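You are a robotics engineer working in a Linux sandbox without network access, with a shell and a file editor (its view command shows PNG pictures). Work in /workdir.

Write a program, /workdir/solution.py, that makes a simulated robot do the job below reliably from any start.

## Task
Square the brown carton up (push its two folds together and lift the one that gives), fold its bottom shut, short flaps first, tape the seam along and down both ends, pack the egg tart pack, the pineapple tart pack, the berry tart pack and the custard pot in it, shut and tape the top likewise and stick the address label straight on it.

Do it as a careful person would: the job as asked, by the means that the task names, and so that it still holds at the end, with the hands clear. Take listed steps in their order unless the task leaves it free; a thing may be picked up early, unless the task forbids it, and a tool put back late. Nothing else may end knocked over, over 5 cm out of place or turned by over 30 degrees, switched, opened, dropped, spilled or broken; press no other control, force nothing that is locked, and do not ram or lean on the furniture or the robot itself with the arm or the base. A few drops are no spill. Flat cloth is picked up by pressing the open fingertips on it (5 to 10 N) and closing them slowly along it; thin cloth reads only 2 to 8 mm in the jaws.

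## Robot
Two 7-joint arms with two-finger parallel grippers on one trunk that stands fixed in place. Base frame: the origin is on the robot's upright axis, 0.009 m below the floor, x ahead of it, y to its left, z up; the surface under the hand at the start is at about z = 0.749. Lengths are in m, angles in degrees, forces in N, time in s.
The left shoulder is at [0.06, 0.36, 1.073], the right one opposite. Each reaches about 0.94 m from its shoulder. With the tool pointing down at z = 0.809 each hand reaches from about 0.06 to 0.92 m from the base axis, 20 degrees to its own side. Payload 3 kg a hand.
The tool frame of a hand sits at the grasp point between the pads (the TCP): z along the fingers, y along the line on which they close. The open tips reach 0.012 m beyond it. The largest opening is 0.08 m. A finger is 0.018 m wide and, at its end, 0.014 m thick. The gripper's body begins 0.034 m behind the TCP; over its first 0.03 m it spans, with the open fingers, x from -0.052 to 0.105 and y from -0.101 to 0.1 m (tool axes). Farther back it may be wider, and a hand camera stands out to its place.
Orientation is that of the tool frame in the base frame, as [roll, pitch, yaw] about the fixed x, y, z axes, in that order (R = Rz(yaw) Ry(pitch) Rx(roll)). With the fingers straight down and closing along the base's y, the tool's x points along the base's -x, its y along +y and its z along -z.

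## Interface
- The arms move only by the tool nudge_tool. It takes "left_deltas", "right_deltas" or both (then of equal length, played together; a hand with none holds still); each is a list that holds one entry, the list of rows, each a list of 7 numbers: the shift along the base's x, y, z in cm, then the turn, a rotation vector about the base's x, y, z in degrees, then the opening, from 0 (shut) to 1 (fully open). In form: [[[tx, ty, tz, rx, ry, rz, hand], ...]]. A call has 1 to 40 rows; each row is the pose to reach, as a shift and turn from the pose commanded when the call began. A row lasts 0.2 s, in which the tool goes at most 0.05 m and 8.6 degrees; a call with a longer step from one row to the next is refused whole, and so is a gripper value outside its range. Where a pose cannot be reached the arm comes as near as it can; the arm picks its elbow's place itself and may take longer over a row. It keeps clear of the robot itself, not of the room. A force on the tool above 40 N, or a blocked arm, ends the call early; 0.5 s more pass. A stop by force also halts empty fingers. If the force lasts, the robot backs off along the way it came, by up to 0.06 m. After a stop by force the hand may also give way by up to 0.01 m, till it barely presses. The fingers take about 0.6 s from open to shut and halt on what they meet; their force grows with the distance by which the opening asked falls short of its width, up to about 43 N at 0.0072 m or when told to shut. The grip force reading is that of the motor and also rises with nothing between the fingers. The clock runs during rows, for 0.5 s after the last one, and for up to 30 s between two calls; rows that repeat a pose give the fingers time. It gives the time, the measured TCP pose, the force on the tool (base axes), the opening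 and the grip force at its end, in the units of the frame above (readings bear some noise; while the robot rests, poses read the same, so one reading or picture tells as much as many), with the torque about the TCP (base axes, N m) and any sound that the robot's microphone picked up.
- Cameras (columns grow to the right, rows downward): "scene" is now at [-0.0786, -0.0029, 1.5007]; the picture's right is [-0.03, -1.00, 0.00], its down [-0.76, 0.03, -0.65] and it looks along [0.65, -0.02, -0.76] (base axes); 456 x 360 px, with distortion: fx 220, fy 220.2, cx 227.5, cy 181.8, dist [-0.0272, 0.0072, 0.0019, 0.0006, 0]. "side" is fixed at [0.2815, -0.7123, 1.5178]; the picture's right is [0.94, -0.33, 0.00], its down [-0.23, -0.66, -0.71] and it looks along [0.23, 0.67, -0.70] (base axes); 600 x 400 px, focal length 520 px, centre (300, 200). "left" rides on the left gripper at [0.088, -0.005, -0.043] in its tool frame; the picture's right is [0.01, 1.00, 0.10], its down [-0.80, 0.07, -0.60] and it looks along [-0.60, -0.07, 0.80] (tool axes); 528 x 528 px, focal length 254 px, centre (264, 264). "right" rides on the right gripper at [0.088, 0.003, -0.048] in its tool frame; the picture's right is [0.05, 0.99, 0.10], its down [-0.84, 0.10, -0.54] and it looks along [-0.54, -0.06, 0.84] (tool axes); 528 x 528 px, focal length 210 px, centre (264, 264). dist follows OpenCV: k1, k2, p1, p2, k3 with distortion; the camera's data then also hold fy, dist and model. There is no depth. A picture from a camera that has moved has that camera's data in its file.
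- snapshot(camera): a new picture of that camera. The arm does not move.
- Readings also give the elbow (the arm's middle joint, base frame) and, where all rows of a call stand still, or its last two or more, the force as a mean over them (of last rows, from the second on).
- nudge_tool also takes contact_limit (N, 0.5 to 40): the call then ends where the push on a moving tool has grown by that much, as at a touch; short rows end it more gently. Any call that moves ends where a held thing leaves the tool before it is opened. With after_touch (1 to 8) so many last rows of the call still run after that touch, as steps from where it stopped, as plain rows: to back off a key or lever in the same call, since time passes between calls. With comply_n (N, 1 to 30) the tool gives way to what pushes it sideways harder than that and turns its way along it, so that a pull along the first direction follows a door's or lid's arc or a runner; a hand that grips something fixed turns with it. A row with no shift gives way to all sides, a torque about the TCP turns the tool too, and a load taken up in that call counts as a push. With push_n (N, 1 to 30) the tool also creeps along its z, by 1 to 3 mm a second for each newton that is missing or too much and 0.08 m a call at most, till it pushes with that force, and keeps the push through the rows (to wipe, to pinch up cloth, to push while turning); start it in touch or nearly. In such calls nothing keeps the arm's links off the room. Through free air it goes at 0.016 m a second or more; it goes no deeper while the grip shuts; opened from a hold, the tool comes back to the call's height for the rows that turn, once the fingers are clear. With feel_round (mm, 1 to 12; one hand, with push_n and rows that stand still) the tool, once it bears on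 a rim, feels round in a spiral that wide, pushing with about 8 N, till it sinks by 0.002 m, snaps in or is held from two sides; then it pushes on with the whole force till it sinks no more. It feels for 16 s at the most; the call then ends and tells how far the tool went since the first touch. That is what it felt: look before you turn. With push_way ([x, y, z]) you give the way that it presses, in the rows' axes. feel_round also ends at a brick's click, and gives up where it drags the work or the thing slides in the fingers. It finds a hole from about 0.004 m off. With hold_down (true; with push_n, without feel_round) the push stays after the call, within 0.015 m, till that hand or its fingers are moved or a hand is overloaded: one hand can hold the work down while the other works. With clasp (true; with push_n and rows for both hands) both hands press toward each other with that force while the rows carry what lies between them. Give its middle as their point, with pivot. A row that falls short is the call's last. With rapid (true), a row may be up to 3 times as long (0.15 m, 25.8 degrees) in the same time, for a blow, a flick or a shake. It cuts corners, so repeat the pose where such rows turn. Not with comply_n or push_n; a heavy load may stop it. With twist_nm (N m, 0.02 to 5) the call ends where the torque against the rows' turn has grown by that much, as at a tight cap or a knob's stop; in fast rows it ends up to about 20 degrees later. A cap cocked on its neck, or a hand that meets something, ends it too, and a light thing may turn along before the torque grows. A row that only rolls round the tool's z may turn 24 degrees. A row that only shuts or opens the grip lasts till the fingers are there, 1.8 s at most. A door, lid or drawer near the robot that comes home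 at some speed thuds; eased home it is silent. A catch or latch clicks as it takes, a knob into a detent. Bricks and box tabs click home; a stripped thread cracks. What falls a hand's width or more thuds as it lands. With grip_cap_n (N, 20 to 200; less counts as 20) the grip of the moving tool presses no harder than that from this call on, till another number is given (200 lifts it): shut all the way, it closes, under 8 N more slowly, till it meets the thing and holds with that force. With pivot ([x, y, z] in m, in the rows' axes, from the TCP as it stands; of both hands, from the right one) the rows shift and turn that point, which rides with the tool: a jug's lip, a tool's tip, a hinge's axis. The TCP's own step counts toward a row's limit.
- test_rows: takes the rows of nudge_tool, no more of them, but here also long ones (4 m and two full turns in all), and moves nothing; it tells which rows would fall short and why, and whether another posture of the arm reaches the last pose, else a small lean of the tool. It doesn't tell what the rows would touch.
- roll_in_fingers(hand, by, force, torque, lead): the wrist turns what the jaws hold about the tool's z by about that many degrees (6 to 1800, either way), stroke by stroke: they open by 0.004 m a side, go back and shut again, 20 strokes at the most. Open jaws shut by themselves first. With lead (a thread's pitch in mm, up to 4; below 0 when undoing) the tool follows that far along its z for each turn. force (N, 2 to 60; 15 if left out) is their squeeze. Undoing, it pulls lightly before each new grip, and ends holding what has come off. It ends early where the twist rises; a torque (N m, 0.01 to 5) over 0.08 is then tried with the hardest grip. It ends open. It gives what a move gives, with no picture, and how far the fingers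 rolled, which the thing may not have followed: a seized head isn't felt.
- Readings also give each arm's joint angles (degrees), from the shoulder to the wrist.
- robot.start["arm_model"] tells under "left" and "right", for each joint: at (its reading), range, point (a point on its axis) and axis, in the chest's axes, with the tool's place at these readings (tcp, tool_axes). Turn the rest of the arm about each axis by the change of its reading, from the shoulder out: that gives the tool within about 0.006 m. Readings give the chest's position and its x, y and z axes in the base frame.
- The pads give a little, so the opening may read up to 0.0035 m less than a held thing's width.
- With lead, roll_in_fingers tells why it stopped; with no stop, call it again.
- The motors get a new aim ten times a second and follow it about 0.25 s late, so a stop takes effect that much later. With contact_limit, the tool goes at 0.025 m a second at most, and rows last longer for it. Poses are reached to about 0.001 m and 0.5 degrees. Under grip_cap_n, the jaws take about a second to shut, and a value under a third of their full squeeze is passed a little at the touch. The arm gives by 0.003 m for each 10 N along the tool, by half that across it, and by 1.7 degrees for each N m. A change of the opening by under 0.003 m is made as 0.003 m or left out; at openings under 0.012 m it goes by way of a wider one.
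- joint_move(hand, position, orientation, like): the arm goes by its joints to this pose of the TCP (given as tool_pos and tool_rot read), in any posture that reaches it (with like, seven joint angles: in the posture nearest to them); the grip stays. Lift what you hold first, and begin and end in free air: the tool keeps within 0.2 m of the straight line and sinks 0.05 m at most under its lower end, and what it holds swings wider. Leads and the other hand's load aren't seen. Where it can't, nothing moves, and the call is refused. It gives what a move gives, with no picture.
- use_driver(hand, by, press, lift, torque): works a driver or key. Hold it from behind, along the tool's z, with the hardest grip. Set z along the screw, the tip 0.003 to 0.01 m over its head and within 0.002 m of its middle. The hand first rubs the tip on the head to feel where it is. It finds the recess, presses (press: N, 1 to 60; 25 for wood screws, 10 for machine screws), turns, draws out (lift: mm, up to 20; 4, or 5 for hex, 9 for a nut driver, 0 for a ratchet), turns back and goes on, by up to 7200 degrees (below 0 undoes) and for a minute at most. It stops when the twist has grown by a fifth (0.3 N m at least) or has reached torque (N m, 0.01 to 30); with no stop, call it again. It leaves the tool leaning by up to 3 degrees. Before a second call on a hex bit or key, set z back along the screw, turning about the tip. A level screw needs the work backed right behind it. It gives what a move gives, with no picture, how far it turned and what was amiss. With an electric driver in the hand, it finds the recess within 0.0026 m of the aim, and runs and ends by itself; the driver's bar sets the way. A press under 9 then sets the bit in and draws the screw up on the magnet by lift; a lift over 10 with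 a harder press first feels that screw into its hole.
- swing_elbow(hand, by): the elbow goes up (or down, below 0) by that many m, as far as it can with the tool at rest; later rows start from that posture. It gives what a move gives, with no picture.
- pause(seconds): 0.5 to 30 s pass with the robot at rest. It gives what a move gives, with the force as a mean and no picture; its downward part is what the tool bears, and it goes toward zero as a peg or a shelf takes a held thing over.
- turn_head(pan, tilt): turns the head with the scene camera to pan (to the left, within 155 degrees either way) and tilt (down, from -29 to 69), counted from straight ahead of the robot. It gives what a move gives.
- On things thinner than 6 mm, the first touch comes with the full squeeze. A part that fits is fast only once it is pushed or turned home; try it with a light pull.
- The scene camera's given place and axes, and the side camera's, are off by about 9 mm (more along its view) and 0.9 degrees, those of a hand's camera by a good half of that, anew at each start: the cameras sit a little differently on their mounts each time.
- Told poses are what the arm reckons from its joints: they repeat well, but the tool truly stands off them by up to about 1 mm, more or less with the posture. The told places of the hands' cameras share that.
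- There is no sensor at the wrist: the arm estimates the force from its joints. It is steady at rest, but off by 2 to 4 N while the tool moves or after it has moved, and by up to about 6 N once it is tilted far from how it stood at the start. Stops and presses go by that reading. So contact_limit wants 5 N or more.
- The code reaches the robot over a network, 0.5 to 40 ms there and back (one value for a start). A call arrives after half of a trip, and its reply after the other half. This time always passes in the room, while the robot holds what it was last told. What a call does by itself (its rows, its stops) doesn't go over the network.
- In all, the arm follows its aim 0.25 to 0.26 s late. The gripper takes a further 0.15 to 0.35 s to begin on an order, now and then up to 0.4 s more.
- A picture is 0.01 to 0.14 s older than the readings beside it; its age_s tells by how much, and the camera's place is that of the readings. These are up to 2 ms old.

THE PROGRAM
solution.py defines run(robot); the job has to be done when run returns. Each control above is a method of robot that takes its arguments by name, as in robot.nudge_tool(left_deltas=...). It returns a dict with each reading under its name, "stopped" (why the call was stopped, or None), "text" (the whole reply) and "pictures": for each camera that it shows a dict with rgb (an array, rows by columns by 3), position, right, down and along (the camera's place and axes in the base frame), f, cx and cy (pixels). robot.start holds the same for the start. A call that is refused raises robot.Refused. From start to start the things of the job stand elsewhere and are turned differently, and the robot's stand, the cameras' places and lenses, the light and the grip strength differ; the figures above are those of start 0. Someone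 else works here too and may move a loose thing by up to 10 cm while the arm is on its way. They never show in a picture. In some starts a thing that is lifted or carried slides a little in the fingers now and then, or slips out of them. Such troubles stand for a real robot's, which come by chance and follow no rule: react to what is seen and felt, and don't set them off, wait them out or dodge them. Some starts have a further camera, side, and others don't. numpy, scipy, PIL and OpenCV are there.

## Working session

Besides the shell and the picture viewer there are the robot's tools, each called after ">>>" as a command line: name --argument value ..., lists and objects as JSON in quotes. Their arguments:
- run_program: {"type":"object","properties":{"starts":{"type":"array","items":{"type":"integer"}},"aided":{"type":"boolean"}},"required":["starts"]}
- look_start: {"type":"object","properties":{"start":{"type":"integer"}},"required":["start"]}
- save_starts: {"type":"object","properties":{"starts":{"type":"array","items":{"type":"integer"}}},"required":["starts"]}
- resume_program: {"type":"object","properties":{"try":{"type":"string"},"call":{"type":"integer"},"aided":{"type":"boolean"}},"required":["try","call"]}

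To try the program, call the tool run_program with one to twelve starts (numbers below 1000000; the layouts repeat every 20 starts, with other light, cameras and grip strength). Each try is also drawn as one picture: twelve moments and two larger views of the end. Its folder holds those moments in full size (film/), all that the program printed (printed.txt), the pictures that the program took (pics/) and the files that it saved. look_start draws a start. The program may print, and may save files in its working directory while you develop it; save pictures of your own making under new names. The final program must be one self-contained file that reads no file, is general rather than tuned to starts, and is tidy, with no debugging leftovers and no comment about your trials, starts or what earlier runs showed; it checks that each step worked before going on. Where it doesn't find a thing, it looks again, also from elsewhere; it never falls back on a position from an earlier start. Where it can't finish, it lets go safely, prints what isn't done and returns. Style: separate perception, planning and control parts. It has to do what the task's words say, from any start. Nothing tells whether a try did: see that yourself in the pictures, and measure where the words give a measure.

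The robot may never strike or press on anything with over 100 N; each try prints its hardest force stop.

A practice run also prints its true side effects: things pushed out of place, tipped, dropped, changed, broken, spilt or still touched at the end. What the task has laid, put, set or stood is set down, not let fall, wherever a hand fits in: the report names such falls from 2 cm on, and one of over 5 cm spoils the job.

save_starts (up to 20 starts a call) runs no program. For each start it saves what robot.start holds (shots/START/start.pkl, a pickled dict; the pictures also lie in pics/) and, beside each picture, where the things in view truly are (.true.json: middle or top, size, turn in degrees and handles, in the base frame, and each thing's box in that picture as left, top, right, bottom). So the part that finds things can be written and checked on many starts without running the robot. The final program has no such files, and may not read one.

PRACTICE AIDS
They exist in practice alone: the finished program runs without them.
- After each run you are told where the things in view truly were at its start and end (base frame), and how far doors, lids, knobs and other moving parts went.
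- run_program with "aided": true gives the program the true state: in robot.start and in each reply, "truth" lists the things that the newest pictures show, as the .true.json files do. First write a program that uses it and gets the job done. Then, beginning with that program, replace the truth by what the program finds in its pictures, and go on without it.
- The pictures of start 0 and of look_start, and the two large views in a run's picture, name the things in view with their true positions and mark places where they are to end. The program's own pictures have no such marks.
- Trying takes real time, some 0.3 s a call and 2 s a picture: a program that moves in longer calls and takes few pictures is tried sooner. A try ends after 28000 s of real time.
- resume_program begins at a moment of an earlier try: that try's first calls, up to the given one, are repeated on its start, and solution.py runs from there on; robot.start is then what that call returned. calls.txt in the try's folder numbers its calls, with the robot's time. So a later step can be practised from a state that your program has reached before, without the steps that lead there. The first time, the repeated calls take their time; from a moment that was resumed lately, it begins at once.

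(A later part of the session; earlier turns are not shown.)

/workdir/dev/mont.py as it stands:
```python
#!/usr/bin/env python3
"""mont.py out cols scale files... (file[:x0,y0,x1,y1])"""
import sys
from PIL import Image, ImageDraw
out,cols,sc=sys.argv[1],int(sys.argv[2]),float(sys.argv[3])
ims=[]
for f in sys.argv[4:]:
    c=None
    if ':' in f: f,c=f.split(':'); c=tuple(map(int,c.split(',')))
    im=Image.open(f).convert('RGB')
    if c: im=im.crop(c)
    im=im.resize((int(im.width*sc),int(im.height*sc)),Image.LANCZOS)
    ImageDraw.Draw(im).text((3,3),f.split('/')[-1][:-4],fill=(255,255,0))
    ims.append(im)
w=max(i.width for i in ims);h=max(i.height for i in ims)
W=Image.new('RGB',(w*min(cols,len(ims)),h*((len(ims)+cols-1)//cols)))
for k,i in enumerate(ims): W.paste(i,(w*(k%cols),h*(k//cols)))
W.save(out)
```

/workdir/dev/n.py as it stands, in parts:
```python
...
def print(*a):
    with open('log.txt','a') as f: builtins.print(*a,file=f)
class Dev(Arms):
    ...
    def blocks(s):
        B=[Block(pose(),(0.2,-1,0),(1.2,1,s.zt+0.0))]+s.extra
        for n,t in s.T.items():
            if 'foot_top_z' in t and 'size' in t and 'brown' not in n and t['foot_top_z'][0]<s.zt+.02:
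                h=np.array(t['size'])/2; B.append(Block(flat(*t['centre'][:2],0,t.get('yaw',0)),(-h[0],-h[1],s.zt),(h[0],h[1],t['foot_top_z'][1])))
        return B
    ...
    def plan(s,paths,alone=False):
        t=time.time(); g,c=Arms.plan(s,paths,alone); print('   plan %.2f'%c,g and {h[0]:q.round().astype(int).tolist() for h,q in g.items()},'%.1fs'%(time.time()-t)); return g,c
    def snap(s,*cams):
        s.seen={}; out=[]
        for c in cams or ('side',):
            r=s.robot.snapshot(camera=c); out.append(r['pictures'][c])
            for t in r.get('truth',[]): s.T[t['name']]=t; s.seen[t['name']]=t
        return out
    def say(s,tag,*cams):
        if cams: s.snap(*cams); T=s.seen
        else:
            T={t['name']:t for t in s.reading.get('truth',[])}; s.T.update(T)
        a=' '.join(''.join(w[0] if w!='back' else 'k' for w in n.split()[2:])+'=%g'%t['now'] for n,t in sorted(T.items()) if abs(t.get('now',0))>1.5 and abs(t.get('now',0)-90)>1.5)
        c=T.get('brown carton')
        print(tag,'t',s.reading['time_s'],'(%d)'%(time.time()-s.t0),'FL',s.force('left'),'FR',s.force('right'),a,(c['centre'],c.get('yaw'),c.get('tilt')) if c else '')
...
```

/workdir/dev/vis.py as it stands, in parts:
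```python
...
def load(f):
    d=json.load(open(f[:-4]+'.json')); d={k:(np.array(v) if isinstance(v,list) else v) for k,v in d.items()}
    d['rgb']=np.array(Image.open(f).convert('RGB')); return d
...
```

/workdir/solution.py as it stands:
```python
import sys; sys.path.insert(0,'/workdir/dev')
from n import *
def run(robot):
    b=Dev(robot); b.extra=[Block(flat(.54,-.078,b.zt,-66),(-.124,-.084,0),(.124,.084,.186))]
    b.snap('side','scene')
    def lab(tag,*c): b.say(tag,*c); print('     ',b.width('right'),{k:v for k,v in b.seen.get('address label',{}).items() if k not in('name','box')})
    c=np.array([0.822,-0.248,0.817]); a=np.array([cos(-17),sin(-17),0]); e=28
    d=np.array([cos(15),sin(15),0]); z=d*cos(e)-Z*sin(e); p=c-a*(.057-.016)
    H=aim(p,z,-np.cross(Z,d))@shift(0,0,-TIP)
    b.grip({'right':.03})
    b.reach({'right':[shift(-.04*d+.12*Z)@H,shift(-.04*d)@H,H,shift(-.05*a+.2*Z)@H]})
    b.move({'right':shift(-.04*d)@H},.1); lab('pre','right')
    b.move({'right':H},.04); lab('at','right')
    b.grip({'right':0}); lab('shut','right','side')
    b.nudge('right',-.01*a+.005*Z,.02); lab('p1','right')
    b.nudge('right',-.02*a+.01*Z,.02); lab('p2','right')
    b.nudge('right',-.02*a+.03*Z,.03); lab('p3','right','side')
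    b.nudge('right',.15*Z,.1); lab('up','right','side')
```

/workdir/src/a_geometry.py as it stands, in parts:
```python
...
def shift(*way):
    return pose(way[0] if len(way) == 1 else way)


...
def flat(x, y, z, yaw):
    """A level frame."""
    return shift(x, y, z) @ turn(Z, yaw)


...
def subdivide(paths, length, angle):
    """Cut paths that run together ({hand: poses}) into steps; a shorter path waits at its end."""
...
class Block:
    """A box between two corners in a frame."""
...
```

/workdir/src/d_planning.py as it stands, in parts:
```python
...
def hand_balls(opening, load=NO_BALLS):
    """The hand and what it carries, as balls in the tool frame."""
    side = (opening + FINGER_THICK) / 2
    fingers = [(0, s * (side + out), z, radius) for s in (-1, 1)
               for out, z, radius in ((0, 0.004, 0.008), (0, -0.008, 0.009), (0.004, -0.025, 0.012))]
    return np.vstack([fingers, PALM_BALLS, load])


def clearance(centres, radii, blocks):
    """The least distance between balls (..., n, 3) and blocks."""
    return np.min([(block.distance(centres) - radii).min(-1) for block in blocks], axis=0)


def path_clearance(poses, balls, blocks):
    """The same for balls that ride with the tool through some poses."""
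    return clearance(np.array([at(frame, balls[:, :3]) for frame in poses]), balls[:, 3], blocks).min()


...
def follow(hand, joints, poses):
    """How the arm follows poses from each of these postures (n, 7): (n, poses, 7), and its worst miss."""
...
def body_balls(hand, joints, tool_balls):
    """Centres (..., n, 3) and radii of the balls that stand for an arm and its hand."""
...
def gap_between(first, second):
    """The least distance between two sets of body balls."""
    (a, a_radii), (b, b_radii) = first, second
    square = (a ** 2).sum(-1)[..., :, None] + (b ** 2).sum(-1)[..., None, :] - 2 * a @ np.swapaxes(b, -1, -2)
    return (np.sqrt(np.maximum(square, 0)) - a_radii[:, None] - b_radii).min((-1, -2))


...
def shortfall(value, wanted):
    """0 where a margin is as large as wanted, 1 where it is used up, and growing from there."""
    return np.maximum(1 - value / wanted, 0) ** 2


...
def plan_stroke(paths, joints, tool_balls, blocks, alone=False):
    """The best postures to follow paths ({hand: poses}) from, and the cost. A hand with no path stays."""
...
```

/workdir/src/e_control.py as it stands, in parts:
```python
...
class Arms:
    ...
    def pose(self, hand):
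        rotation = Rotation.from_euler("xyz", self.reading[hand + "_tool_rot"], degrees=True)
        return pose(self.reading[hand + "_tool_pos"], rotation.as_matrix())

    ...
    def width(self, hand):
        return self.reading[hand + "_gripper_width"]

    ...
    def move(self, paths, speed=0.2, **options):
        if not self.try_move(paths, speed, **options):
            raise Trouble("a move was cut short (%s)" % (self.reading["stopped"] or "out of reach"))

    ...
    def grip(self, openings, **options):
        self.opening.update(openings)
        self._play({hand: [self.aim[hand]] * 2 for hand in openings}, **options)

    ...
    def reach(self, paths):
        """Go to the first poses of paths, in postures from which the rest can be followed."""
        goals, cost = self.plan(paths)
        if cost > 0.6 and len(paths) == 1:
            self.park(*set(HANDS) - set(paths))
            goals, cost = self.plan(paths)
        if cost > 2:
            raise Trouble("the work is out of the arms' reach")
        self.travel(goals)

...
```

>>> resume_program --try "045_start4" --call 193 --aided true

```text
start 4: the program crashed; ended at 295 s after 6 calls; force stops 1, the hardest at 74 N; side effects: none; picture: runs/046_start4/film.png
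truly, at the start (base frame, m): brown carton middle [0.45, 0.073, 0.744], turned -92.0 degrees; egg tart pack middle [0.281, 0.254, 0.759], turned 102.0 degrees; brown carton inside top [0.405, 0.074, 0.825], turned -92.0 degrees; pineapple tart pack middle [0.394, 0.292, 0.759], turned 51.0 degrees; berry tart pack middle [0.653, 0.063, 0.759], turned -141.0 degrees; custard pot middle [0.586, 0.25, 0.77], turned -138.0 degrees; address label middle [0.822, -0.248, 0.817], turned -107.0 degrees; brown carton back wall middle [0.445, -0.087, 0.753], turned to 178.0 degrees (shut 90.0, open 0.0); brown carton back top flap middle [0.536, -0.09, 0.753], turned to 0.0 degrees (shut 90.0, open 0.0); brown carton right wall middle [0.443, -0.127, 0.746], turned to 2.0 degrees (shut 90.0, open 0.0); brown carton back bottom flap middle [0.353, -0.084, 0.753], turned to 0.0 degrees (shut 90.0, open 0.0); brown carton right bottom flap middle [0.356, -0.124, 0.746], turned to -0.0 degrees (shut 90.0, open 0.0); brown carton front top flap middle [0.541, 0.07, 0.744], turned to 0.0 degrees (shut 90.0, open 0.0); brown carton left top flap middle [0.539, 0.11, 0.75], turned to 0.0 degrees (shut 90.0, open 0.0); brown carton left wall middle [0.451, 0.113, 0.75], turned to 2.0 degrees (shut 90.0, open 0.0); folded white t-shirt middle [0.446, 0.533, 0.791], turned -87.0 degrees
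truly, at the end (base frame, m): brown carton middle [0.465, -0.111, 0.873], turned -66.0 degrees; egg tart pack middle [0.281, 0.254, 0.759], turned 102.0 degrees; brown carton inside top [0.54, -0.078, 0.918], turned -66.0 degrees; pineapple tart pack middle [0.394, 0.292, 0.759], turned 51.0 degrees; berry tart pack middle [0.653, 0.063, 0.759], turned -141.0 degrees; custard pot middle [0.586, 0.25, 0.77], turned -138.0 degrees; address label middle [0.822, -0.248, 0.817], turned -107.0 degrees; red tape gun middle [0.504, -0.313, 0.771], turned 7.0 degrees; label feeder middle [0.847, -0.256, 0.779], turned -107.0 degrees; brown carton right top flap middle [0.59, -0.189, 0.786], turned to 0.0 degrees (shut 90.0, open 0.0); brown carton right wall middle [0.59, -0.189, 0.873], turned to 89.6 degrees (shut 90.0, open 0.0); brown carton right bottom flap middle [0.574, -0.152, 0.92], turned to 90.9 degrees (shut 90.0, open 0.0); brown carton back top flap middle [0.615, -0.046, 0.782], turned to 0.9 degrees (shut 90.0, open 0.0); brown carton back wall middle [0.615, -0.045, 0.873], turned to 90.4 degrees (shut 90.0, open 0.0); brown carton front top flap middle [0.466, -0.111, 0.782], turned to 0.5 degrees (shut 90.0, open 0.0); brown carton back bottom flap middle [0.578, -0.062, 0.924], turned to 90.3 degrees (shut 90.0, open 0.0)
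truly, parts that move: brown carton back wall turns from 90 (shut) to 0 (open) degrees: 178 at the start, 90.4 to 178 on the way, 90.4 at the end; brown carton back top flap turns from 90 (shut) to 0 (open) degrees: 0 at the start, 0 to 0.9 on the way, 0.9 at the end; brown carton right wall turns from 90 (shut) to 0 (open) degrees: 2 at the start, 2 to 89.6 on the way, 89.6 at the end; brown carton back bottom flap turns from 90 (shut) to 0 (open) degrees: 0 at the start, 0 to 90.3 on the way, 90.3 at the end; brown carton right bottom flap turns from 90 (shut) to 0 (open) degrees: -0 at the start, -0 to 90.9 on the way, 90.9 at the end; brown carton front top flap turns from 90 (shut) to 0 (open) degrees: 0 at the start, 0 to 0.5 on the way, 0.5 at the end; brown carton left top flap turns from 90 (shut) to 0 (open) degrees: 0 at the start, 0 to 0 on the way, 0 at the end; brown carton left wall turns from 90 (shut) to 0 (open) degrees: 2 at the start, 2 to 89.6 on the way, 89.6 at the end
Traceback (most recent call last):
  File "solution.py", line 11, in run
    b.reach({'right':[shift(-.04*d+.12*Z)@H,shift(-.04*d)@H,H,shift(-.05*a+.2*Z)@H]})
    ~~~~~~~^^^^^^^^^^^^^^^^^^^^^^^^^^^^^^^^^^^^^^^^^^^^^^^^^^^^^^^^^^^^^^^^^^^^^^^^^^
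  File "/workdir/src/e_control.py", line 126, in reach
    self.travel(goals)
    ~~~~~~~~~~~^^^^^^^
  File "/workdir/src/e_control.py", line 104, in travel
    self._joint_move(hand, leg)
    ~~~~~~~~~~~~~~~~^^^^^^^^^^^
  File "/workdir/src/e_control.py", line 116, in _joint_move
    raise Trouble("the arm was stopped (%s)" % self.reading["stopped"])
n.Trouble: the arm was stopped (stopped (right hand): the force on the tool passed its limit at 74 N (the readings are from after the stop); the commanded pose is now the measured one)
```

```bash
cd /workdir && dev/show; d=$(dev/last); rm -f v/a.png; python3 dev/mont.py v/a.png 5 1 $(for f in $d/pics/*right.png; do echo $f:120,150,400,430; done) $(for f in $(ls $d/pics/*side.png | tail -3); do echo $f:320,90,600,370; done)
```

```text
 plan 1.79 {'r': [-66, 85, 80, 117, -148, 37, -20]} 0.0s
 plan 1.79 {'r': [-66, 85, 80, 117, -148, 37, -20]} 0.0s
 ! {'stopped': 'stopped (right hand): the force on the tool passed its limit at 74 N (the readings are from after the stop); the commanded pose is now the measured one', 
199 295.1 s joint_moveTraceback (most recent call last):
  File "/workdir/dev/mont.py", line 10, in <module>
    im=Image.open(f).convert('RGB')
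       ~~~~~~~~~~^^^
    fp = builtins.open(filename, "rb")
FileNotFoundError: [Errno 2] No such file or directory: '/workdir/runs/046_start4/pics/*right.png'
```

View /workdir/v/a.png

```text
The path /workdir/v/a.png does not exist. Please provide a valid path.
```

```bash
cd /workdir && sed -i 's/        if cost > 2:/        if cost > 1:/' src/e_control.py && cat >> dev/n.py <<'E'
def truth(k):
    import json; T={}
    for f in sorted(glob.glob('/workdir/shots/%d/pics/*.true.json'%k)):
        for t in json.load(open(f))['things']:
            if t['name'] not in T or t['centre'][2]>T[t['name']]['centre'][2]: T[t['name']]=t
    return T
def tblocks(T,skip=()):
    zt=T['brown carton']['foot_top_z'][0]; B={'table':Block(pose(),(0.2,-1,0),(1.2,1,zt))}
    for n,t in T.items():
        if 'foot_top_z' in t and 'size' in t and 'brown' not in n and n not in skip and n!='address label':
            h=np.array(t['size'])/2; B[n]=Block(flat(*t['centre'][:2],0,t.get('yaw',0)),(-h[0],-h[1],zt),(h[0],h[1],t['foot_top_z'][1]))
    return B
E
cat > /tmp/t.py <<'E'
import sys; sys.path.insert(0,'/workdir/dev')
from n import *
from builtins import print
for k in range(20):
    T=truth(k); B=list(tblocks(T,['label feeder']).values()); t=T.get('address label')
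    if not t: print(k,'none'); continue
    c=np.array(t['centre']); ya=t['yaw']+90; a=np.array([cos(ya),sin(ya),0]); s=''
    for e in (30,45,60):
        s+=' |'
        for az in range(-90,91,30):
            best=9
            for sg in (1,-1):
                d=np.array([cos(ya+az),sin(ya+az),0]); H=aim(c-a*.041,d*cos(e)-Z*sin(e),sg*np.cross(Z,d))@shift(0,0,-TIP)
                P=[shift(-.04*d+.12*Z)@H,shift(-.03*d)@H,H]
                co=plan_stroke({'right':P},{'right':PARKED},{'right':hand_balls(.03)},B,True)[1]+shortfall(path_clearance(P,hand_balls(.03),B),.015)
                best=min(best,co)
            s+=' %d'%min(9,best*10)
    print(k,c[:2],ya,T['brown carton']['size'],t['size'][:2],s)
E
python3 /tmp/t.py
```

```text
Traceback (most recent call last):
  File "/tmp/t.py", line 5, in <module>
    T=truth(k); B=list(tblocks(T,['label feeder']).values()); t=T.get('address label')
  File "/workdir/dev/n.py", line 54, in truth
    if t['name'] not in T or t['centre'][2]>T[t['name']]['centre'][2]: T[t['name']]=t
                             ~^^^^^^^^^^
KeyError: 'centre'
```

```bash
cd /workdir && sed -i "s/            if t\['name'\] not in T or t\['centre'\]\[2\]>T\[t\['name'\]\]\['centre'\]\[2\]:/            if 'centre' in t and (t['name'] not in T or t['centre'][2]>T[t['name']]['centre'][2]):/" dev/n.py && python3 /tmp/t.py
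```

```text
0 [ 0.776 -0.291] 16.0 [0.24, 0.101, 0.004] [0.076, 0.114]  | 8 9 9 9 9 9 1 | 7 7 9 9 9 9 1 | 7 3 5 5 5 0 0
1 [ 0.781 -0.382] -8.0 [0.24, 0.101, 0.004] [0.076, 0.114]  | 1 1 9 9 9 9 0 | 1 0 9 9 9 3 0 | 0 0 0 4 5 1 0
2 [ 0.732 -0.376] 1.0 [0.24, 0.101, 0.004] [0.076, 0.114]  | 7 9 9 9 9 0 0 | 3 9 9 9 6 0 0 | 0 0 0 1 0 0 0
3 [ 0.806 -0.39 ] -17.0 [0.24, 0.101, 0.004] [0.076, 0.114]  | 9 1 1 3 4 1 1 | 3 1 1 1 1 0 0 | 1 0 0 0 1 0 0
4 [ 0.822 -0.248] -17.0 [0.24, 0.101, 0.004] [0.076, 0.114]  | 9 1 1 1 9 1 1 | 9 1 1 1 1 1 0 | 9 1 0 0 1 0 0
5 [ 0.76  -0.189] 4.0 [0.24, 0.101, 0.004] [0.076, 0.114]  | 1 1 9 9 9 1 0 | 1 0 9 9 9 0 0 | 1 0 0 4 1 0 0
6 [ 0.79  -0.439] -22.0 [0.24, 0.101, 0.004] [0.076, 0.114]  | 9 1 1 9 9 1 1 | 1 0 1 5 9 0 0 | 1 0 0 0 1 0 0
7 [ 0.814 -0.477] 9.0 [0.24, 0.101, 0.004] [0.076, 0.114]  | 1 1 6 1 1 1 9 | 1 1 1 1 0 0 9 | 0 0 0 1 0 0 3Traceback (most recent call last):
  File "/tmp/t.py", line 5, in <module>
    T=truth(k); B=list(tblocks(T,['label feeder']).values()); t=T.get('address label')
                       ~~~~~~~^^^^^^^^^^^^^^^^^^^^
  File "/workdir/dev/n.py", line 57, in tblocks
    zt=T['brown carton']['foot_top_z'][0]; B={'table':Block(pose(),(0.2,-1,0),(1.2,1,zt))}
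       ~^^^^^^^^^^^^^^^^
KeyError: 'brown carton'
```

```bash
cd /workdir && sed -i "s/zt=T\['brown carton'\]\['foot_top_z'\]\[0\];/zt=min(t['foot_top_z'][0] for n,t in T.items() if 'pack' in n);/" dev/n.py && python3 /tmp/t.py | tail -12 | sed 's/\[0.24, 0.101, 0.004\] \[0.076, 0.114\]//'; python3 - <<'E'
s=open('/workdir/solution.py').read()
s=s.replace("d=np.array([cos(15),sin(15),0]); z=d*cos(e)-Z*sin(e); p=c-a*(.057-.016)","d=np.cross(Z,a); z=d*cos(e)-Z*sin(e); p=c-a*(.057-.009)-d*.02")
s=s.replace("    H=aim(p,z,-np.cross(Z,d))@shift(0,0,-TIP)\n","    H=min((aim(p,z,sg*np.cross(Z,d))@shift(0,0,-TIP) for sg in (1,-1)),key=lambda H:b.plan({'right':[shift(-.04*d+.12*Z)@H,shift(-.04*d)@H,H]})[1]+shortfall(path_clearance([H],PALM_BALLS,b.blocks()),.02))\n").replace("'right':.03}","'right':.04}")
open('/workdir/solution.py','w').write(s)
E
```

```text
0 [ 0.776 -0.291] 16.0   | 8 9 9 9 9 9 1 | 7 7 9 9 9 9 1 | 7 3 5 5 5 0 0
1 [ 0.781 -0.382] -8.0   | 1 1 9 9 9 9 0 | 1 0 9 9 9 3 0 | 0 0 0 4 5 1 0
2 [ 0.732 -0.376] 1.0   | 7 9 9 9 9 0 0 | 3 9 9 9 6 0 0 | 0 0 0 1 0 0 0
3 [ 0.806 -0.39 ] -17.0   | 9 1 1 3 4 1 1 | 3 1 1 1 1 0 0 | 1 0 0 0 1 0 0
4 [ 0.822 -0.248] -17.0   | 9 1 1 1 9 1 1 | 9 1 1 1 1 1 0 | 9 1 0 0 1 0 0
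5 [ 0.76  -0.189] 4.0   | 1 1 9 9 9 1 0 | 1 0 9 9 9 0 0 | 1 0 0 4 1 0 0
6 [ 0.79  -0.439] -22.0   | 9 1 1 9 9 1 1 | 1 0 1 5 9 0 0 | 1 0 0 0 1 0 0
7 [ 0.814 -0.477] 9.0   | 1 1 6 1 1 1 9 | 1 1 1 1 0 0 9 | 0 0 0 1 0 0 3Traceback (most recent call last):
  File "/tmp/t.py", line 18, in <module>
    print(k,c[:2],ya,T['brown carton']['size'],t['size'][:2],s)
                     ~^^^^^^^^^^^^^^^^
KeyError: 'brown carton'
```

>>> resume_program --try "045_start4" --call 193 --aided true

```text
start 4: the program ran to its end; ended at 304 s after 21 calls; force stops 0; side effects: order label is still touched; picture: runs/047_start4/film.png
truly, at the start (base frame, m): brown carton middle [0.45, 0.073, 0.744], turned -92.0 degrees; egg tart pack middle [0.281, 0.254, 0.759], turned 102.0 degrees; brown carton inside top [0.405, 0.074, 0.825], turned -92.0 degrees; pineapple tart pack middle [0.394, 0.292, 0.759], turned 51.0 degrees; berry tart pack middle [0.653, 0.063, 0.759], turned -141.0 degrees; custard pot middle [0.586, 0.25, 0.77], turned -138.0 degrees; address label middle [0.822, -0.248, 0.817], turned -107.0 degrees; brown carton back wall middle [0.445, -0.087, 0.753], turned to 178.0 degrees (shut 90.0, open 0.0); brown carton back top flap middle [0.536, -0.09, 0.753], turned to 0.0 degrees (shut 90.0, open 0.0); brown carton right wall middle [0.443, -0.127, 0.746], turned to 2.0 degrees (shut 90.0, open 0.0); brown carton back bottom flap middle [0.353, -0.084, 0.753], turned to 0.0 degrees (shut 90.0, open 0.0); brown carton right bottom flap middle [0.356, -0.124, 0.746], turned to -0.0 degrees (shut 90.0, open 0.0); brown carton front top flap middle [0.541, 0.07, 0.744], turned to 0.0 degrees (shut 90.0, open 0.0); brown carton left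 top flap middle [0.539, 0.11, 0.75], turned to 0.0 degrees (shut 90.0, open 0.0); brown carton left wall middle [0.451, 0.113, 0.75], turned to 2.0 degrees (shut 90.0, open 0.0); folded white t-shirt middle [0.446, 0.533, 0.791], turned -87.0 degrees
truly, at the end (base frame, m): brown carton middle [0.465, -0.111, 0.873], turned -66.0 degrees; egg tart pack middle [0.281, 0.254, 0.759], turned 102.0 degrees; brown carton inside top [0.54, -0.078, 0.918], turned -66.0 degrees; pineapple tart pack middle [0.394, 0.292, 0.759], turned 51.0 degrees; berry tart pack middle [0.653, 0.063, 0.759], turned -141.0 degrees; custard pot middle [0.586, 0.25, 0.77], turned -138.0 degrees; address label middle [0.769, -0.243, 0.993], turned -107.0 degrees; brown carton right bottom flap middle [0.574, -0.152, 0.92], turned to 90.9 degrees (shut 90.0, open 0.0); brown carton right wall middle [0.59, -0.189, 0.873], turned to 89.6 degrees (shut 90.0, open 0.0); brown carton back bottom flap middle [0.578, -0.062, 0.924], turned to 90.3 degrees (shut 90.0, open 0.0); brown carton back wall middle [0.615, -0.045, 0.873], turned to 90.4 degrees (shut 90.0, open 0.0); brown carton right top flap middle [0.59, -0.189, 0.786], turned to 0.0 degrees (shut 90.0, open 0.0); label feeder middle [0.847, -0.256, 0.779], turned -106.0 degrees; brown carton front bottom flap middle [0.503, -0.094, 0.924], turned to 90.3 degrees (shut 90.0, open 0.0); red tape gun middle [0.501, -0.313, 0.771], turned 2.0 degrees; brown carton back top flap middle [0.615, -0.046, 0.782], turned to 0.9 degrees (shut 90.0, open 0.0)
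truly, parts that move: brown carton back wall turns from 90 (shut) to 0 (open) degrees: 178 at the start, 90.4 to 178 on the way, 90.4 at the end; brown carton back top flap turns from 90 (shut) to 0 (open) degrees: 0 at the start, 0 to 0.9 on the way, 0.9 at the end; brown carton right wall turns from 90 (shut) to 0 (open) degrees: 2 at the start, 2 to 89.6 on the way, 89.6 at the end; brown carton back bottom flap turns from 90 (shut) to 0 (open) degrees: 0 at the start, 0 to 90.3 on the way, 90.3 at the end; brown carton right bottom flap turns from 90 (shut) to 0 (open) degrees: -0 at the start, -0 to 90.9 on the way, 90.9 at the end; brown carton front top flap turns from 90 (shut) to 0 (open) degrees: 0 at the start, 0 to 0 on the way, 0 at the end; brown carton left top flap turns from 90 (shut) to 0 (open) degrees: 0 at the start, 0 to 0 on the way, 0 at the end; brown carton left wall turns from 90 (shut) to 0 (open) degrees: 2 at the start, 2 to 2 on the way, 2 at the end
```

```bash
cd /workdir && dev/show; d=$(dev/last); rm -f v/a.png; python3 dev/mont.py v/a.png 5 1 $(for f in $d/pics/*right.png; do echo $f:120,150,400,430; done) $(for f in $(ls $d/pics/*side.png | tail -3); do echo $f:320,90,600,370; done)
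```

```text
 plan 0.11 {'r': [-18, 35, 14, 98, 68, 59, -35]} 0.0s
 plan 0.31 {'r': [-61, 67, 70, 103, 4, 35, -182]} 0.0s
 plan 0.11 {'r': [-18, 35, 14, 98, 68, 59, -35]} 0.0s
pre t 293.9 (6) FL [-1.5 0.4 1.6] FR [ 2.1 -0.7 3. ] ([0.465, -0.111, 0.873], -66.0, 90)
 0.04 {'centre': [0.822, -0.248, 0.817], 'size': [0.076, 0.114, 0.0], 'yaw': -107.0, 'tilt': 0, 'foot_top_z': [0.816, 0.818]}
at t 295.5 (8) FL [-1.6 0.5 1.4] FR [ 1.5 -2. 3.7] ([0.465, -0.111, 0.873], -66.0, 90)
 0.04 {'centre': [0.822, -0.248, 0.817], 'size': [0.076, 0.114, 0.0], 'yaw': -107.0, 'tilt': 0, 'foot_top_z': [0.816, 0.818]}
shut t 296.9 (11) FL [-1.3 -0.4 0. ] FR [-0.4 -1.3 9.2] ([0.465, -0.111, 0.873], -66.0, 90)
 0.0004 {'centre': [0.822, -0.248, 0.823], 'size': [0.076, 0.114, 0.0], 'yaw': -106.0, 'tilt': 0, 'foot_top_z': [0.817, 0.829]}
p1 t 298.1 (15) FL [-1.5 -0.9 0.3] FR [ 1.9 -1.7 1.8] ([0.465, -0.111, 0.873], -66.0, 90)
 0.0004 {'centre': [0.813, -0.247, 0.824], 'size': [0.076, 0.114, 0.0], 'yaw': -107.0, 'tilt': 5, 'foot_top_z': [0.817, 0.831]}
p2 t 299.8 (20) FL [-1.1 -0.1 0.8] FR [ 2.9 -1.6 1.8] ([0.465, -0.111, 0.873], -66.0, 90)
 0.0004 {'centre': [0.794, -0.242, 0.828], 'size': [0.076, 0.114, 0.0], 'yaw': -107.0, 'tilt': 16, 'foot_top_z': [0.814, 0.842]}
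p3 t 301.8 (27) FL [-1.5 1. 2. ] FR [ 1.7 -0.6 0.5] ([0.465, -0.111, 0.873], -66.0, 90)
 0.0004 {'centre': [0.77, -0.242, 0.845], 'size': [0.076, 0.114, 0.0], 'yaw': -107.0, 'tilt': 36, 'foot_top_z': [0.817, 0.874]}
up t 304.0 (34) FL [-0.8 -0.2 2.7] FR [ 1.3 -1.4 3.1] ([0.465, -0.111, 0.873], -66.0, 90)
 0.0004 {'centre': [0.77, -0.243, 0.994], 'size': [0.076, 0.114, 0.0], 'yaw': -107.0, 'tilt': 38, 'foot_top_z': [0.963, 1.024]}
214 304.1 s snapshot
```

View /workdir/v/a.png

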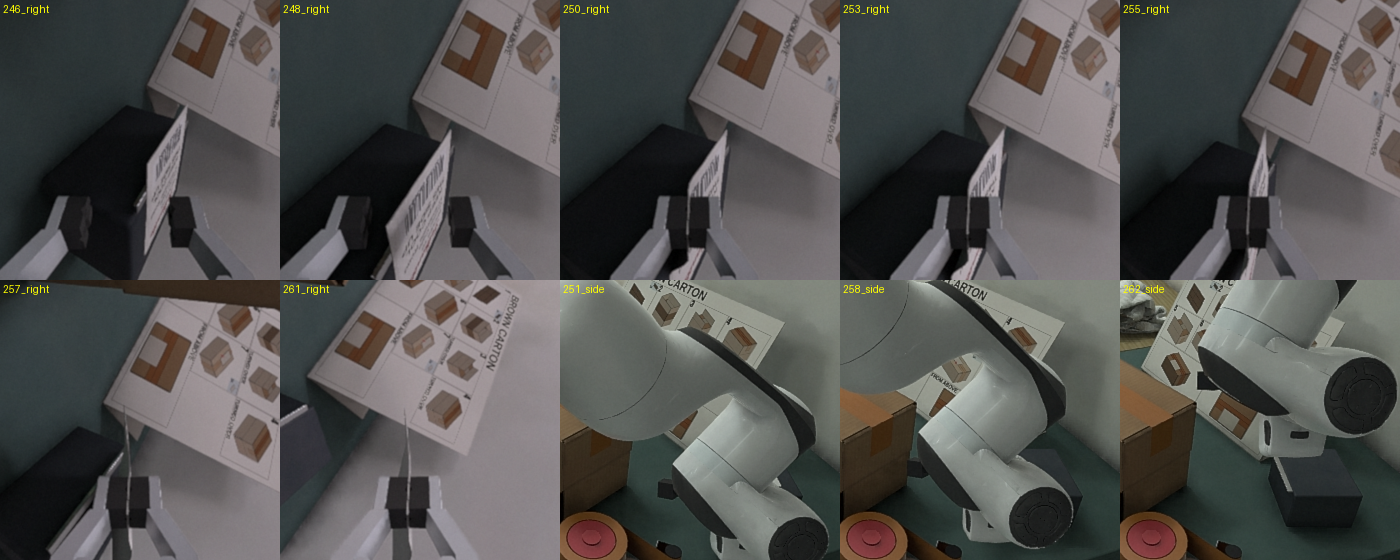

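```bash
cd /workdir
cat > solution.py <<'E'
import sys; sys.path.insert(0,'/workdir/dev')
from n import *
def run(robot):
    b=Dev(robot); b.extra=[Block(flat(.54,-.078,b.zt,-66),(-.124,-.084,0),(.124,.084,.186))]
    b.snap('side','scene')
    def lab(tag,*c): b.say(tag,*c); print('     ',b.width('right'),{k:v for k,v in b.seen.get('address label',{}).items() if k not in('name','box','size')})
    F=flat(.54,-.078,.926,-66)
    R=lambda lat,h,e=10: F@aim(np.array([-.048,lat,h]),Y*cos(e)-Z*sin(e),-X)@shift(0,0,-TIP)
    L=lambda s,lat,h: F@aim(np.array([s,lat,h]),-Z,Y)@shift(0,0,-TIP)
    b.grip({'left':.03})
    b.reach({'right':[R(-.06,.1),R(-.06,.016),R(-.12,.016)],'left':[L(0,.06,.12),L(0.01,-.03,0)]})
    lab('over','left')
    for h in (.05,.035,.025,.016): b.move({'right':R(-.06,h)},.04); lab(h,'left')
    b.move({'left':L(.01,-.03,.015)},.1); b.move({'left':L(.01,-.03,-.003)},.03); lab('pressed','left')
    b.opening['right']=.012; b.move({'right':R(-.06,.022)},.01,settle=3); lab('open','right')
    b.move({'right':R(-.11,.022)},.02); lab('out','right')
    b.move({'right':R(-.16,.08)},.1)
    b.move({'left':L(.01,-.03,.05)},.05); lab('up','left','right')
    for s,lat in ((-.025,-.065),(.025,-.065),(.025,-.015),(-.025,-.015)):
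        b.move({'left':[L(s,lat,.02),L(s,lat,-.003),L(s,lat,-.003),L(s,lat,.02)]},.06)
    b.move({'left':L(0,0,.08)}); lab('done','left','right')
E
```

```text
(no output)
```

>>> resume_program --try "047_start4" --call 214 --aided true

```text
start 4: the program crashed; ended at 306 s after 3 calls; force stops 0; side effects: order label is still touched; picture: runs/048_start4/film.png
truly, at the start (base frame, m): brown carton middle [0.45, 0.073, 0.744], turned -92.0 degrees; egg tart pack middle [0.281, 0.254, 0.759], turned 102.0 degrees; brown carton inside top [0.405, 0.074, 0.825], turned -92.0 degrees; pineapple tart pack middle [0.394, 0.292, 0.759], turned 51.0 degrees; berry tart pack middle [0.653, 0.063, 0.759], turned -141.0 degrees; custard pot middle [0.586, 0.25, 0.77], turned -138.0 degrees; address label middle [0.822, -0.248, 0.817], turned -107.0 degrees; brown carton back wall middle [0.445, -0.087, 0.753], turned to 178.0 degrees (shut 90.0, open 0.0); brown carton back top flap middle [0.536, -0.09, 0.753], turned to 0.0 degrees (shut 90.0, open 0.0); brown carton right wall middle [0.443, -0.127, 0.746], turned to 2.0 degrees (shut 90.0, open 0.0); brown carton back bottom flap middle [0.353, -0.084, 0.753], turned to 0.0 degrees (shut 90.0, open 0.0); brown carton right bottom flap middle [0.356, -0.124, 0.746], turned to -0.0 degrees (shut 90.0, open 0.0); brown carton front top flap middle [0.541, 0.07, 0.744], turned to 0.0 degrees (shut 90.0, open 0.0); brown carton left top flap middle [0.539, 0.11, 0.75], turned to 0.0 degrees (shut 90.0, open 0.0); brown carton left wall middle [0.451, 0.113, 0.75], turned to 2.0 degrees (shut 90.0, open 0.0); folded white t-shirt middle [0.446, 0.533, 0.791], turned -87.0 degrees
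truly, at the end (base frame, m): brown carton middle [0.465, -0.111, 0.873], turned -66.0 degrees; egg tart pack middle [0.281, 0.254, 0.759], turned 102.0 degrees; brown carton inside top [0.54, -0.078, 0.918], turned -66.0 degrees; pineapple tart pack middle [0.394, 0.292, 0.759], turned 51.0 degrees; berry tart pack middle [0.653, 0.063, 0.759], turned -141.0 degrees; custard pot middle [0.586, 0.25, 0.77], turned -138.0 degrees; address label middle [0.77, -0.243, 0.993], turned -106.0 degrees; brown carton right bottom flap middle [0.574, -0.152, 0.92], turned to 90.9 degrees (shut 90.0, open 0.0); brown carton right wall middle [0.59, -0.189, 0.873], turned to 89.6 degrees (shut 90.0, open 0.0); brown carton back bottom flap middle [0.578, -0.062, 0.924], turned to 90.3 degrees (shut 90.0, open 0.0); brown carton back wall middle [0.615, -0.045, 0.873], turned to 90.4 degrees (shut 90.0, open 0.0); label feeder middle [0.847, -0.256, 0.779], turned -106.0 degrees; brown carton right top flap middle [0.59, -0.189, 0.786], turned to 0.0 degrees (shut 90.0, open 0.0); brown carton front bottom flap middle [0.503, -0.094, 0.924], turned to 90.3 degrees (shut 90.0, open 0.0); red tape gun middle [0.501, -0.313, 0.771], turned 2.0 degrees; brown carton back top flap middle [0.615, -0.046, 0.782], turned to 0.9 degrees (shut 90.0, open 0.0)
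truly, parts that move: brown carton back wall turns from 90 (shut) to 0 (open) degrees: 178 at the start, 90.4 to 178 on the way, 90.4 at the end; brown carton back top flap turns from 90 (shut) to 0 (open) degrees: 0 at the start, 0 to 0.9 on the way, 0.9 at the end; brown carton right wall turns from 90 (shut) to 0 (open) degrees: 2 at the start, 2 to 89.6 on the way, 89.6 at the end; brown carton back bottom flap turns from 90 (shut) to 0 (open) degrees: 0 at the start, 0 to 90.3 on the way, 90.3 at the end; brown carton right bottom flap turns from 90 (shut) to 0 (open) degrees: -0 at the start, -0 to 90.9 on the way, 90.9 at the end; brown carton front top flap turns from 90 (shut) to 0 (open) degrees: 0 at the start, 0 to 0 on the way, 0 at the end; brown carton left top flap turns from 90 (shut) to 0 (open) degrees: 0 at the start, 0 to 0 on the way, 0 at the end; brown carton left wall turns from 90 (shut) to 0 (open) degrees: 2 at the start, 2 to 2 on the way, 2 at the end
Traceback (most recent call last):
  File "solution.py", line 11, in run
    b.reach({'right':[R(-.06,.1),R(-.06,.016),R(-.12,.016)],'left':[L(0,.06,.12),L(0.01,-.03,0)]})
    ~~~~~~~^^^^^^^^^^^^^^^^^^^^^^^^^^^^^^^^^^^^^^^^^^^^^^^^^^^^^^^^^^^^^^^^^^^^^^^^^^^^^^^^^^^^^^^
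  File "/workdir/src/e_control.py", line 125, in reach
    raise Trouble("the work is out of the arms' reach")
n.Trouble: the work is out of the arms' reach
```

```bash
cd /workdir && dev/show; d=$(dev/last); rm -f v/a.png; python3 dev/mont.py v/a.png 6 .9 $(for f in $(ls $d/pics/*t.png); do echo $f:130,130,410,410; done)
```

```text
 plan 1.06 {'l': [32, 23, 7, 88, -3, 68, -117], 'r': [38, -14, 3, 156, -156, 44, -104]} 0.1s
217 305.9 s nudge_toolls: cannot access '/workdir/runs/048_start4/pics/*t.png': No such file or directory
Traceback (most recent call last):
  File "/workdir/dev/mont.py", line 15, in <module>
    w=max(i.width for i in ims);h=max(i.height for i in ims)
ValueError: max() iterable argument is empty
```

View /workdir/v/a.png

```text
The path /workdir/v/a.png does not exist. Please provide a valid path.
```

```bash
cd /workdir && cat >> dev/n.py <<'E'
def ev(paths,B=None,op=.03,load=NO_BALLS,v=True):
    B=B or [Block(pose(),(0.2,-1,0),(1.2,1,.7422))]; tb={'left':hand_balls(op),'right':hand_balls(op,load)}
    g,c=plan_stroke(paths,{h:PARKED for h in HANDS},tb,B)
    if g and v:
        rows=subdivide(paths,.04,10); W={h:follow(h,g[h][None],rows[h])[0][0] if h in g else PARKED[None] for h in HANDS}; bb={h:body_balls(h,W[h],tb[h]) for h in HANDS}
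        builtins.print('cost %.2f gap %.3f'%(c,gap_between(bb['left'],bb['right']).min()),*['%s %s m%.0f l%.3f h%.3f'%(h[0],g[h].round().astype(int).tolist(),np.minimum(W[h]-JOINT_LOW,JOINT_HIGH-W[h]).min(),clearance(bb[h][0][:,:15],ARM_RADII,B).min(),path_clearance(rows[h],PALM_BALLS,B)) for h in g])
    return c
E
sed -i 's/aim(np.array(\[s,lat,h\]),-Z,Y)/aim(np.array([s,lat,h+.003]),-Z*cos(20)-Y*sin(20),Y)/' solution.py; cat > /tmp/t.py <<'E'
import sys; sys.path.insert(0,'/workdir/dev')
from n import *
F=flat(.54,-.078,.926,-66)
R=lambda lat,h,e=10: F@aim(np.array([-.048,lat,h]),Y*cos(e)-Z*sin(e),-X)@shift(0,0,-TIP)
L=lambda s,lat,h: F@aim(np.array([s,lat,h]),-Z*cos(20)-Y*sin(20),Y)@shift(0,0,-TIP)
ev({'right':[R(-.06,.1),R(-.06,.016),R(-.12,.016)],'left':[L(0,.06,.12),L(0.01,-.03,0)]})
E
python3 /tmp/t.py
```

```text
cost 1.02 gap 0.033 l [32, 32, 0, 74, 16, 85, -126] m67 l0.281 h0.198 r [38, -14, 3, 156, -156, 44, -104] m5 l0.179 h0.110
```

```bash
cd /workdir && sed -i 's/F=flat(.54,-.078,.926,-66)/F=flat(.54,-.078,.926,24)@shift(0,-.04,0)/' solution.py /tmp/t.py && python3 /tmp/t.py
```

```text
cost 0.20 gap 0.033 l [36, 7, 4, 118, 13, 38, -35] m56 l0.281 h0.198 r [-10, 19, 6, 116, 61, 101, -50] m58 l0.179 h0.110
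```

>>> resume_program --try "047_start4" --call 214 --aided true

```text
start 4: the program ran to its end; ended at 337 s after 32 calls; force stops 0; side effects: none; picture: runs/049_start4/film.png
truly, at the start (base frame, m): brown carton middle [0.45, 0.073, 0.744], turned -92.0 degrees; egg tart pack middle [0.281, 0.254, 0.759], turned 102.0 degrees; brown carton inside top [0.405, 0.074, 0.825], turned -92.0 degrees; pineapple tart pack middle [0.394, 0.292, 0.759], turned 51.0 degrees; berry tart pack middle [0.653, 0.063, 0.759], turned -141.0 degrees; custard pot middle [0.586, 0.25, 0.77], turned -138.0 degrees; address label middle [0.822, -0.248, 0.817], turned -107.0 degrees; brown carton back wall middle [0.445, -0.087, 0.753], turned to 178.0 degrees (shut 90.0, open 0.0); brown carton back top flap middle [0.536, -0.09, 0.753], turned to 0.0 degrees (shut 90.0, open 0.0); brown carton right wall middle [0.443, -0.127, 0.746], turned to 2.0 degrees (shut 90.0, open 0.0); brown carton back bottom flap middle [0.353, -0.084, 0.753], turned to 0.0 degrees (shut 90.0, open 0.0); brown carton right bottom flap middle [0.356, -0.124, 0.746], turned to -0.0 degrees (shut 90.0, open 0.0); brown carton front top flap middle [0.541, 0.07, 0.744], turned to 0.0 degrees (shut 90.0, open 0.0); brown carton left top flap middle [0.539, 0.11, 0.75], turned to 0.0 degrees (shut 90.0, open 0.0); brown carton left wall middle [0.451, 0.113, 0.75], turned to 2.0 degrees (shut 90.0, open 0.0); folded white t-shirt middle [0.446, 0.533, 0.791], turned -87.0 degrees
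truly, at the end (base frame, m): brown carton middle [0.466, -0.111, 0.873], turned -66.0 degrees; egg tart pack middle [0.281, 0.254, 0.759], turned 102.0 degrees; brown carton inside top [0.54, -0.078, 0.918], turned -66.0 degrees; pineapple tart pack middle [0.394, 0.292, 0.759], turned 51.0 degrees; berry tart pack middle [0.653, 0.063, 0.759], turned -141.0 degrees; custard pot middle [0.586, 0.25, 0.77], turned -138.0 degrees; address label middle [0.575, -0.156, 0.926], turned -65.0 degrees; brown carton front bottom flap middle [0.503, -0.095, 0.924], turned to 90.3 degrees (shut 90.0, open 0.0); brown carton right bottom flap middle [0.574, -0.152, 0.92], turned to 90.3 degrees (shut 90.0, open 0.0); brown carton back bottom flap middle [0.578, -0.062, 0.924], turned to 90.3 degrees (shut 90.0, open 0.0); brown carton left bottom flap middle [0.507, -0.004, 0.92], turned to 90.2 degrees (shut 90.0, open 0.0); brown carton right wall middle [0.59, -0.189, 0.873], turned to 89.6 degrees (shut 90.0, open 0.0); brown carton back wall middle [0.616, -0.045, 0.873], turned to 90.4 degrees (shut 90.0, open 0.0); brown carton left wall middle [0.491, 0.033, 0.873], turned to 89.6 degrees (shut 90.0, open 0.0); brown carton right top flap middle [0.59, -0.19, 0.786], turned to 0.0 degrees (shut 90.0, open 0.0); red tape gun middle [0.501, -0.313, 0.771], turned 2.0 degrees
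truly, parts that move: brown carton back wall turns from 90 (shut) to 0 (open) degrees: 178 at the start, 90.4 to 178 on the way, 90.4 at the end; brown carton back top flap turns from 90 (shut) to 0 (open) degrees: 0 at the start, 0 to 0.9 on the way, 0.9 at the end; brown carton right wall turns from 90 (shut) to 0 (open) degrees: 2 at the start, 2 to 89.6 on the way, 89.6 at the end; brown carton back bottom flap turns from 90 (shut) to 0 (open) degrees: 0 at the start, 0 to 90.3 on the way, 90.3 at the end; brown carton right bottom flap turns from 90 (shut) to 0 (open) degrees: -0 at the start, -0 to 90.9 on the way, 90.3 at the end; brown carton front top flap turns from 90 (shut) to 0 (open) degrees: 0 at the start, 0 to 0.5 on the way, 0.2 at the end; brown carton left top flap turns from 90 (shut) to 0 (open) degrees: 0 at the start, 0 to 0 on the way, -0 at the end; brown carton left wall turns from 90 (shut) to 0 (open) degrees: 2 at the start, 2 to 89.6 on the way, 89.6 at the end
```

```bash
cd /workdir && dev/show | sed "s/(\[0.46.*//; s/'//g"; d=$(dev/last); rm -f v/a.png; python3 dev/mont.py v/a.png 6 .9 $(for f in $(ls $d/pics/*t.png); do echo $f:130,130,410,410; done)
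```

```text
 plan 0.14 {l: [37, 6, 3, 118, 13, 38, -35], r: [-10, 19, 6, 116, 61, 101, -50]} 0.0s
over t 309.8 (17) FL [-1.7 -1.6 1. ] FR [ 3.3 -1.9 2.9] 
 0.0004 {centre: [0.574, -0.158, 1.009], yaw: -66.0, tilt: 26, foot_top_z: [0.984, 1.034]}
0.05 t 311.8 (24) FL [-1.9 -2. 1.2] FR [ 2.1 -3.1 4.3] 
 0.0004 {centre: [0.573, -0.158, 0.959], yaw: -65.0, tilt: 26, foot_top_z: [0.934, 0.984]}
0.035 t 312.8 (27) FL [-1.9 -2. 1.2] FR [ 2.5 -3.9 5.3] 
 0.0004 {centre: [0.574, -0.156, 0.947], yaw: -65.0, tilt: 23, foot_top_z: [0.926, 0.968]}
0.025 t 313.7 (31) FL [-1.8 -1.9 1.2] FR [ 0.6 -2.9 5.3] 
 0.0004 {centre: [0.574, -0.154, 0.941], yaw: -65.0, tilt: 18, foot_top_z: [0.926, 0.957]}
0.016 t 314.7 (34) FL [-1.9 -1.9 1.1] FR [ 1.4 -2. 5.4] 
 0.0004 {centre: [0.574, -0.153, 0.936], yaw: -65.0, tilt: 14, foot_top_z: [0.926, 0.946]}
pressed t 317.8 (45) FL [-1.6 -1.6 7.5] FR [ 1.4 -0.8 4. ] 
 0.0004 {centre: [0.573, -0.153, 0.94], yaw: -65.0, tilt: 36, foot_top_z: [0.925, 0.956]}
open t 319.6 (50) FL [-1.4 -1.8 7.5] FR [ 1.7 -1.2 4.5] 
 0.0123 {centre: [0.574, -0.151, 0.941], yaw: -65.0, tilt: 26, foot_top_z: [0.925, 0.956]}
out t 322.7 (57) FL [-1.5 -1.5 7.5] FR [ 2.2 -0.6 1.9] 
 0.0123 {centre: [0.575, -0.155, 0.932], yaw: -65.0, tilt: 10, foot_top_z: [0.925, 0.939]}
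up t 325.8 (63) FL [ 0.1 -0.1 0.3] FR [ 2.1 -2.1 3.8] 
 0.0123 {centre: [0.575, -0.156, 0.926], yaw: -65.0, tilt: 0, foot_top_z: [0.925, 0.926]}
done t 337.0 (76) FL [-0.3 -0.5 2.2] FR [ 1.8 -3. 4. ] 
 0.0123 {centre: [0.575, -0.156, 0.926], yaw: -65.0, tilt: 0, foot_top_z: [0.925, 0.926]}
246 337.1 s snapshot
```

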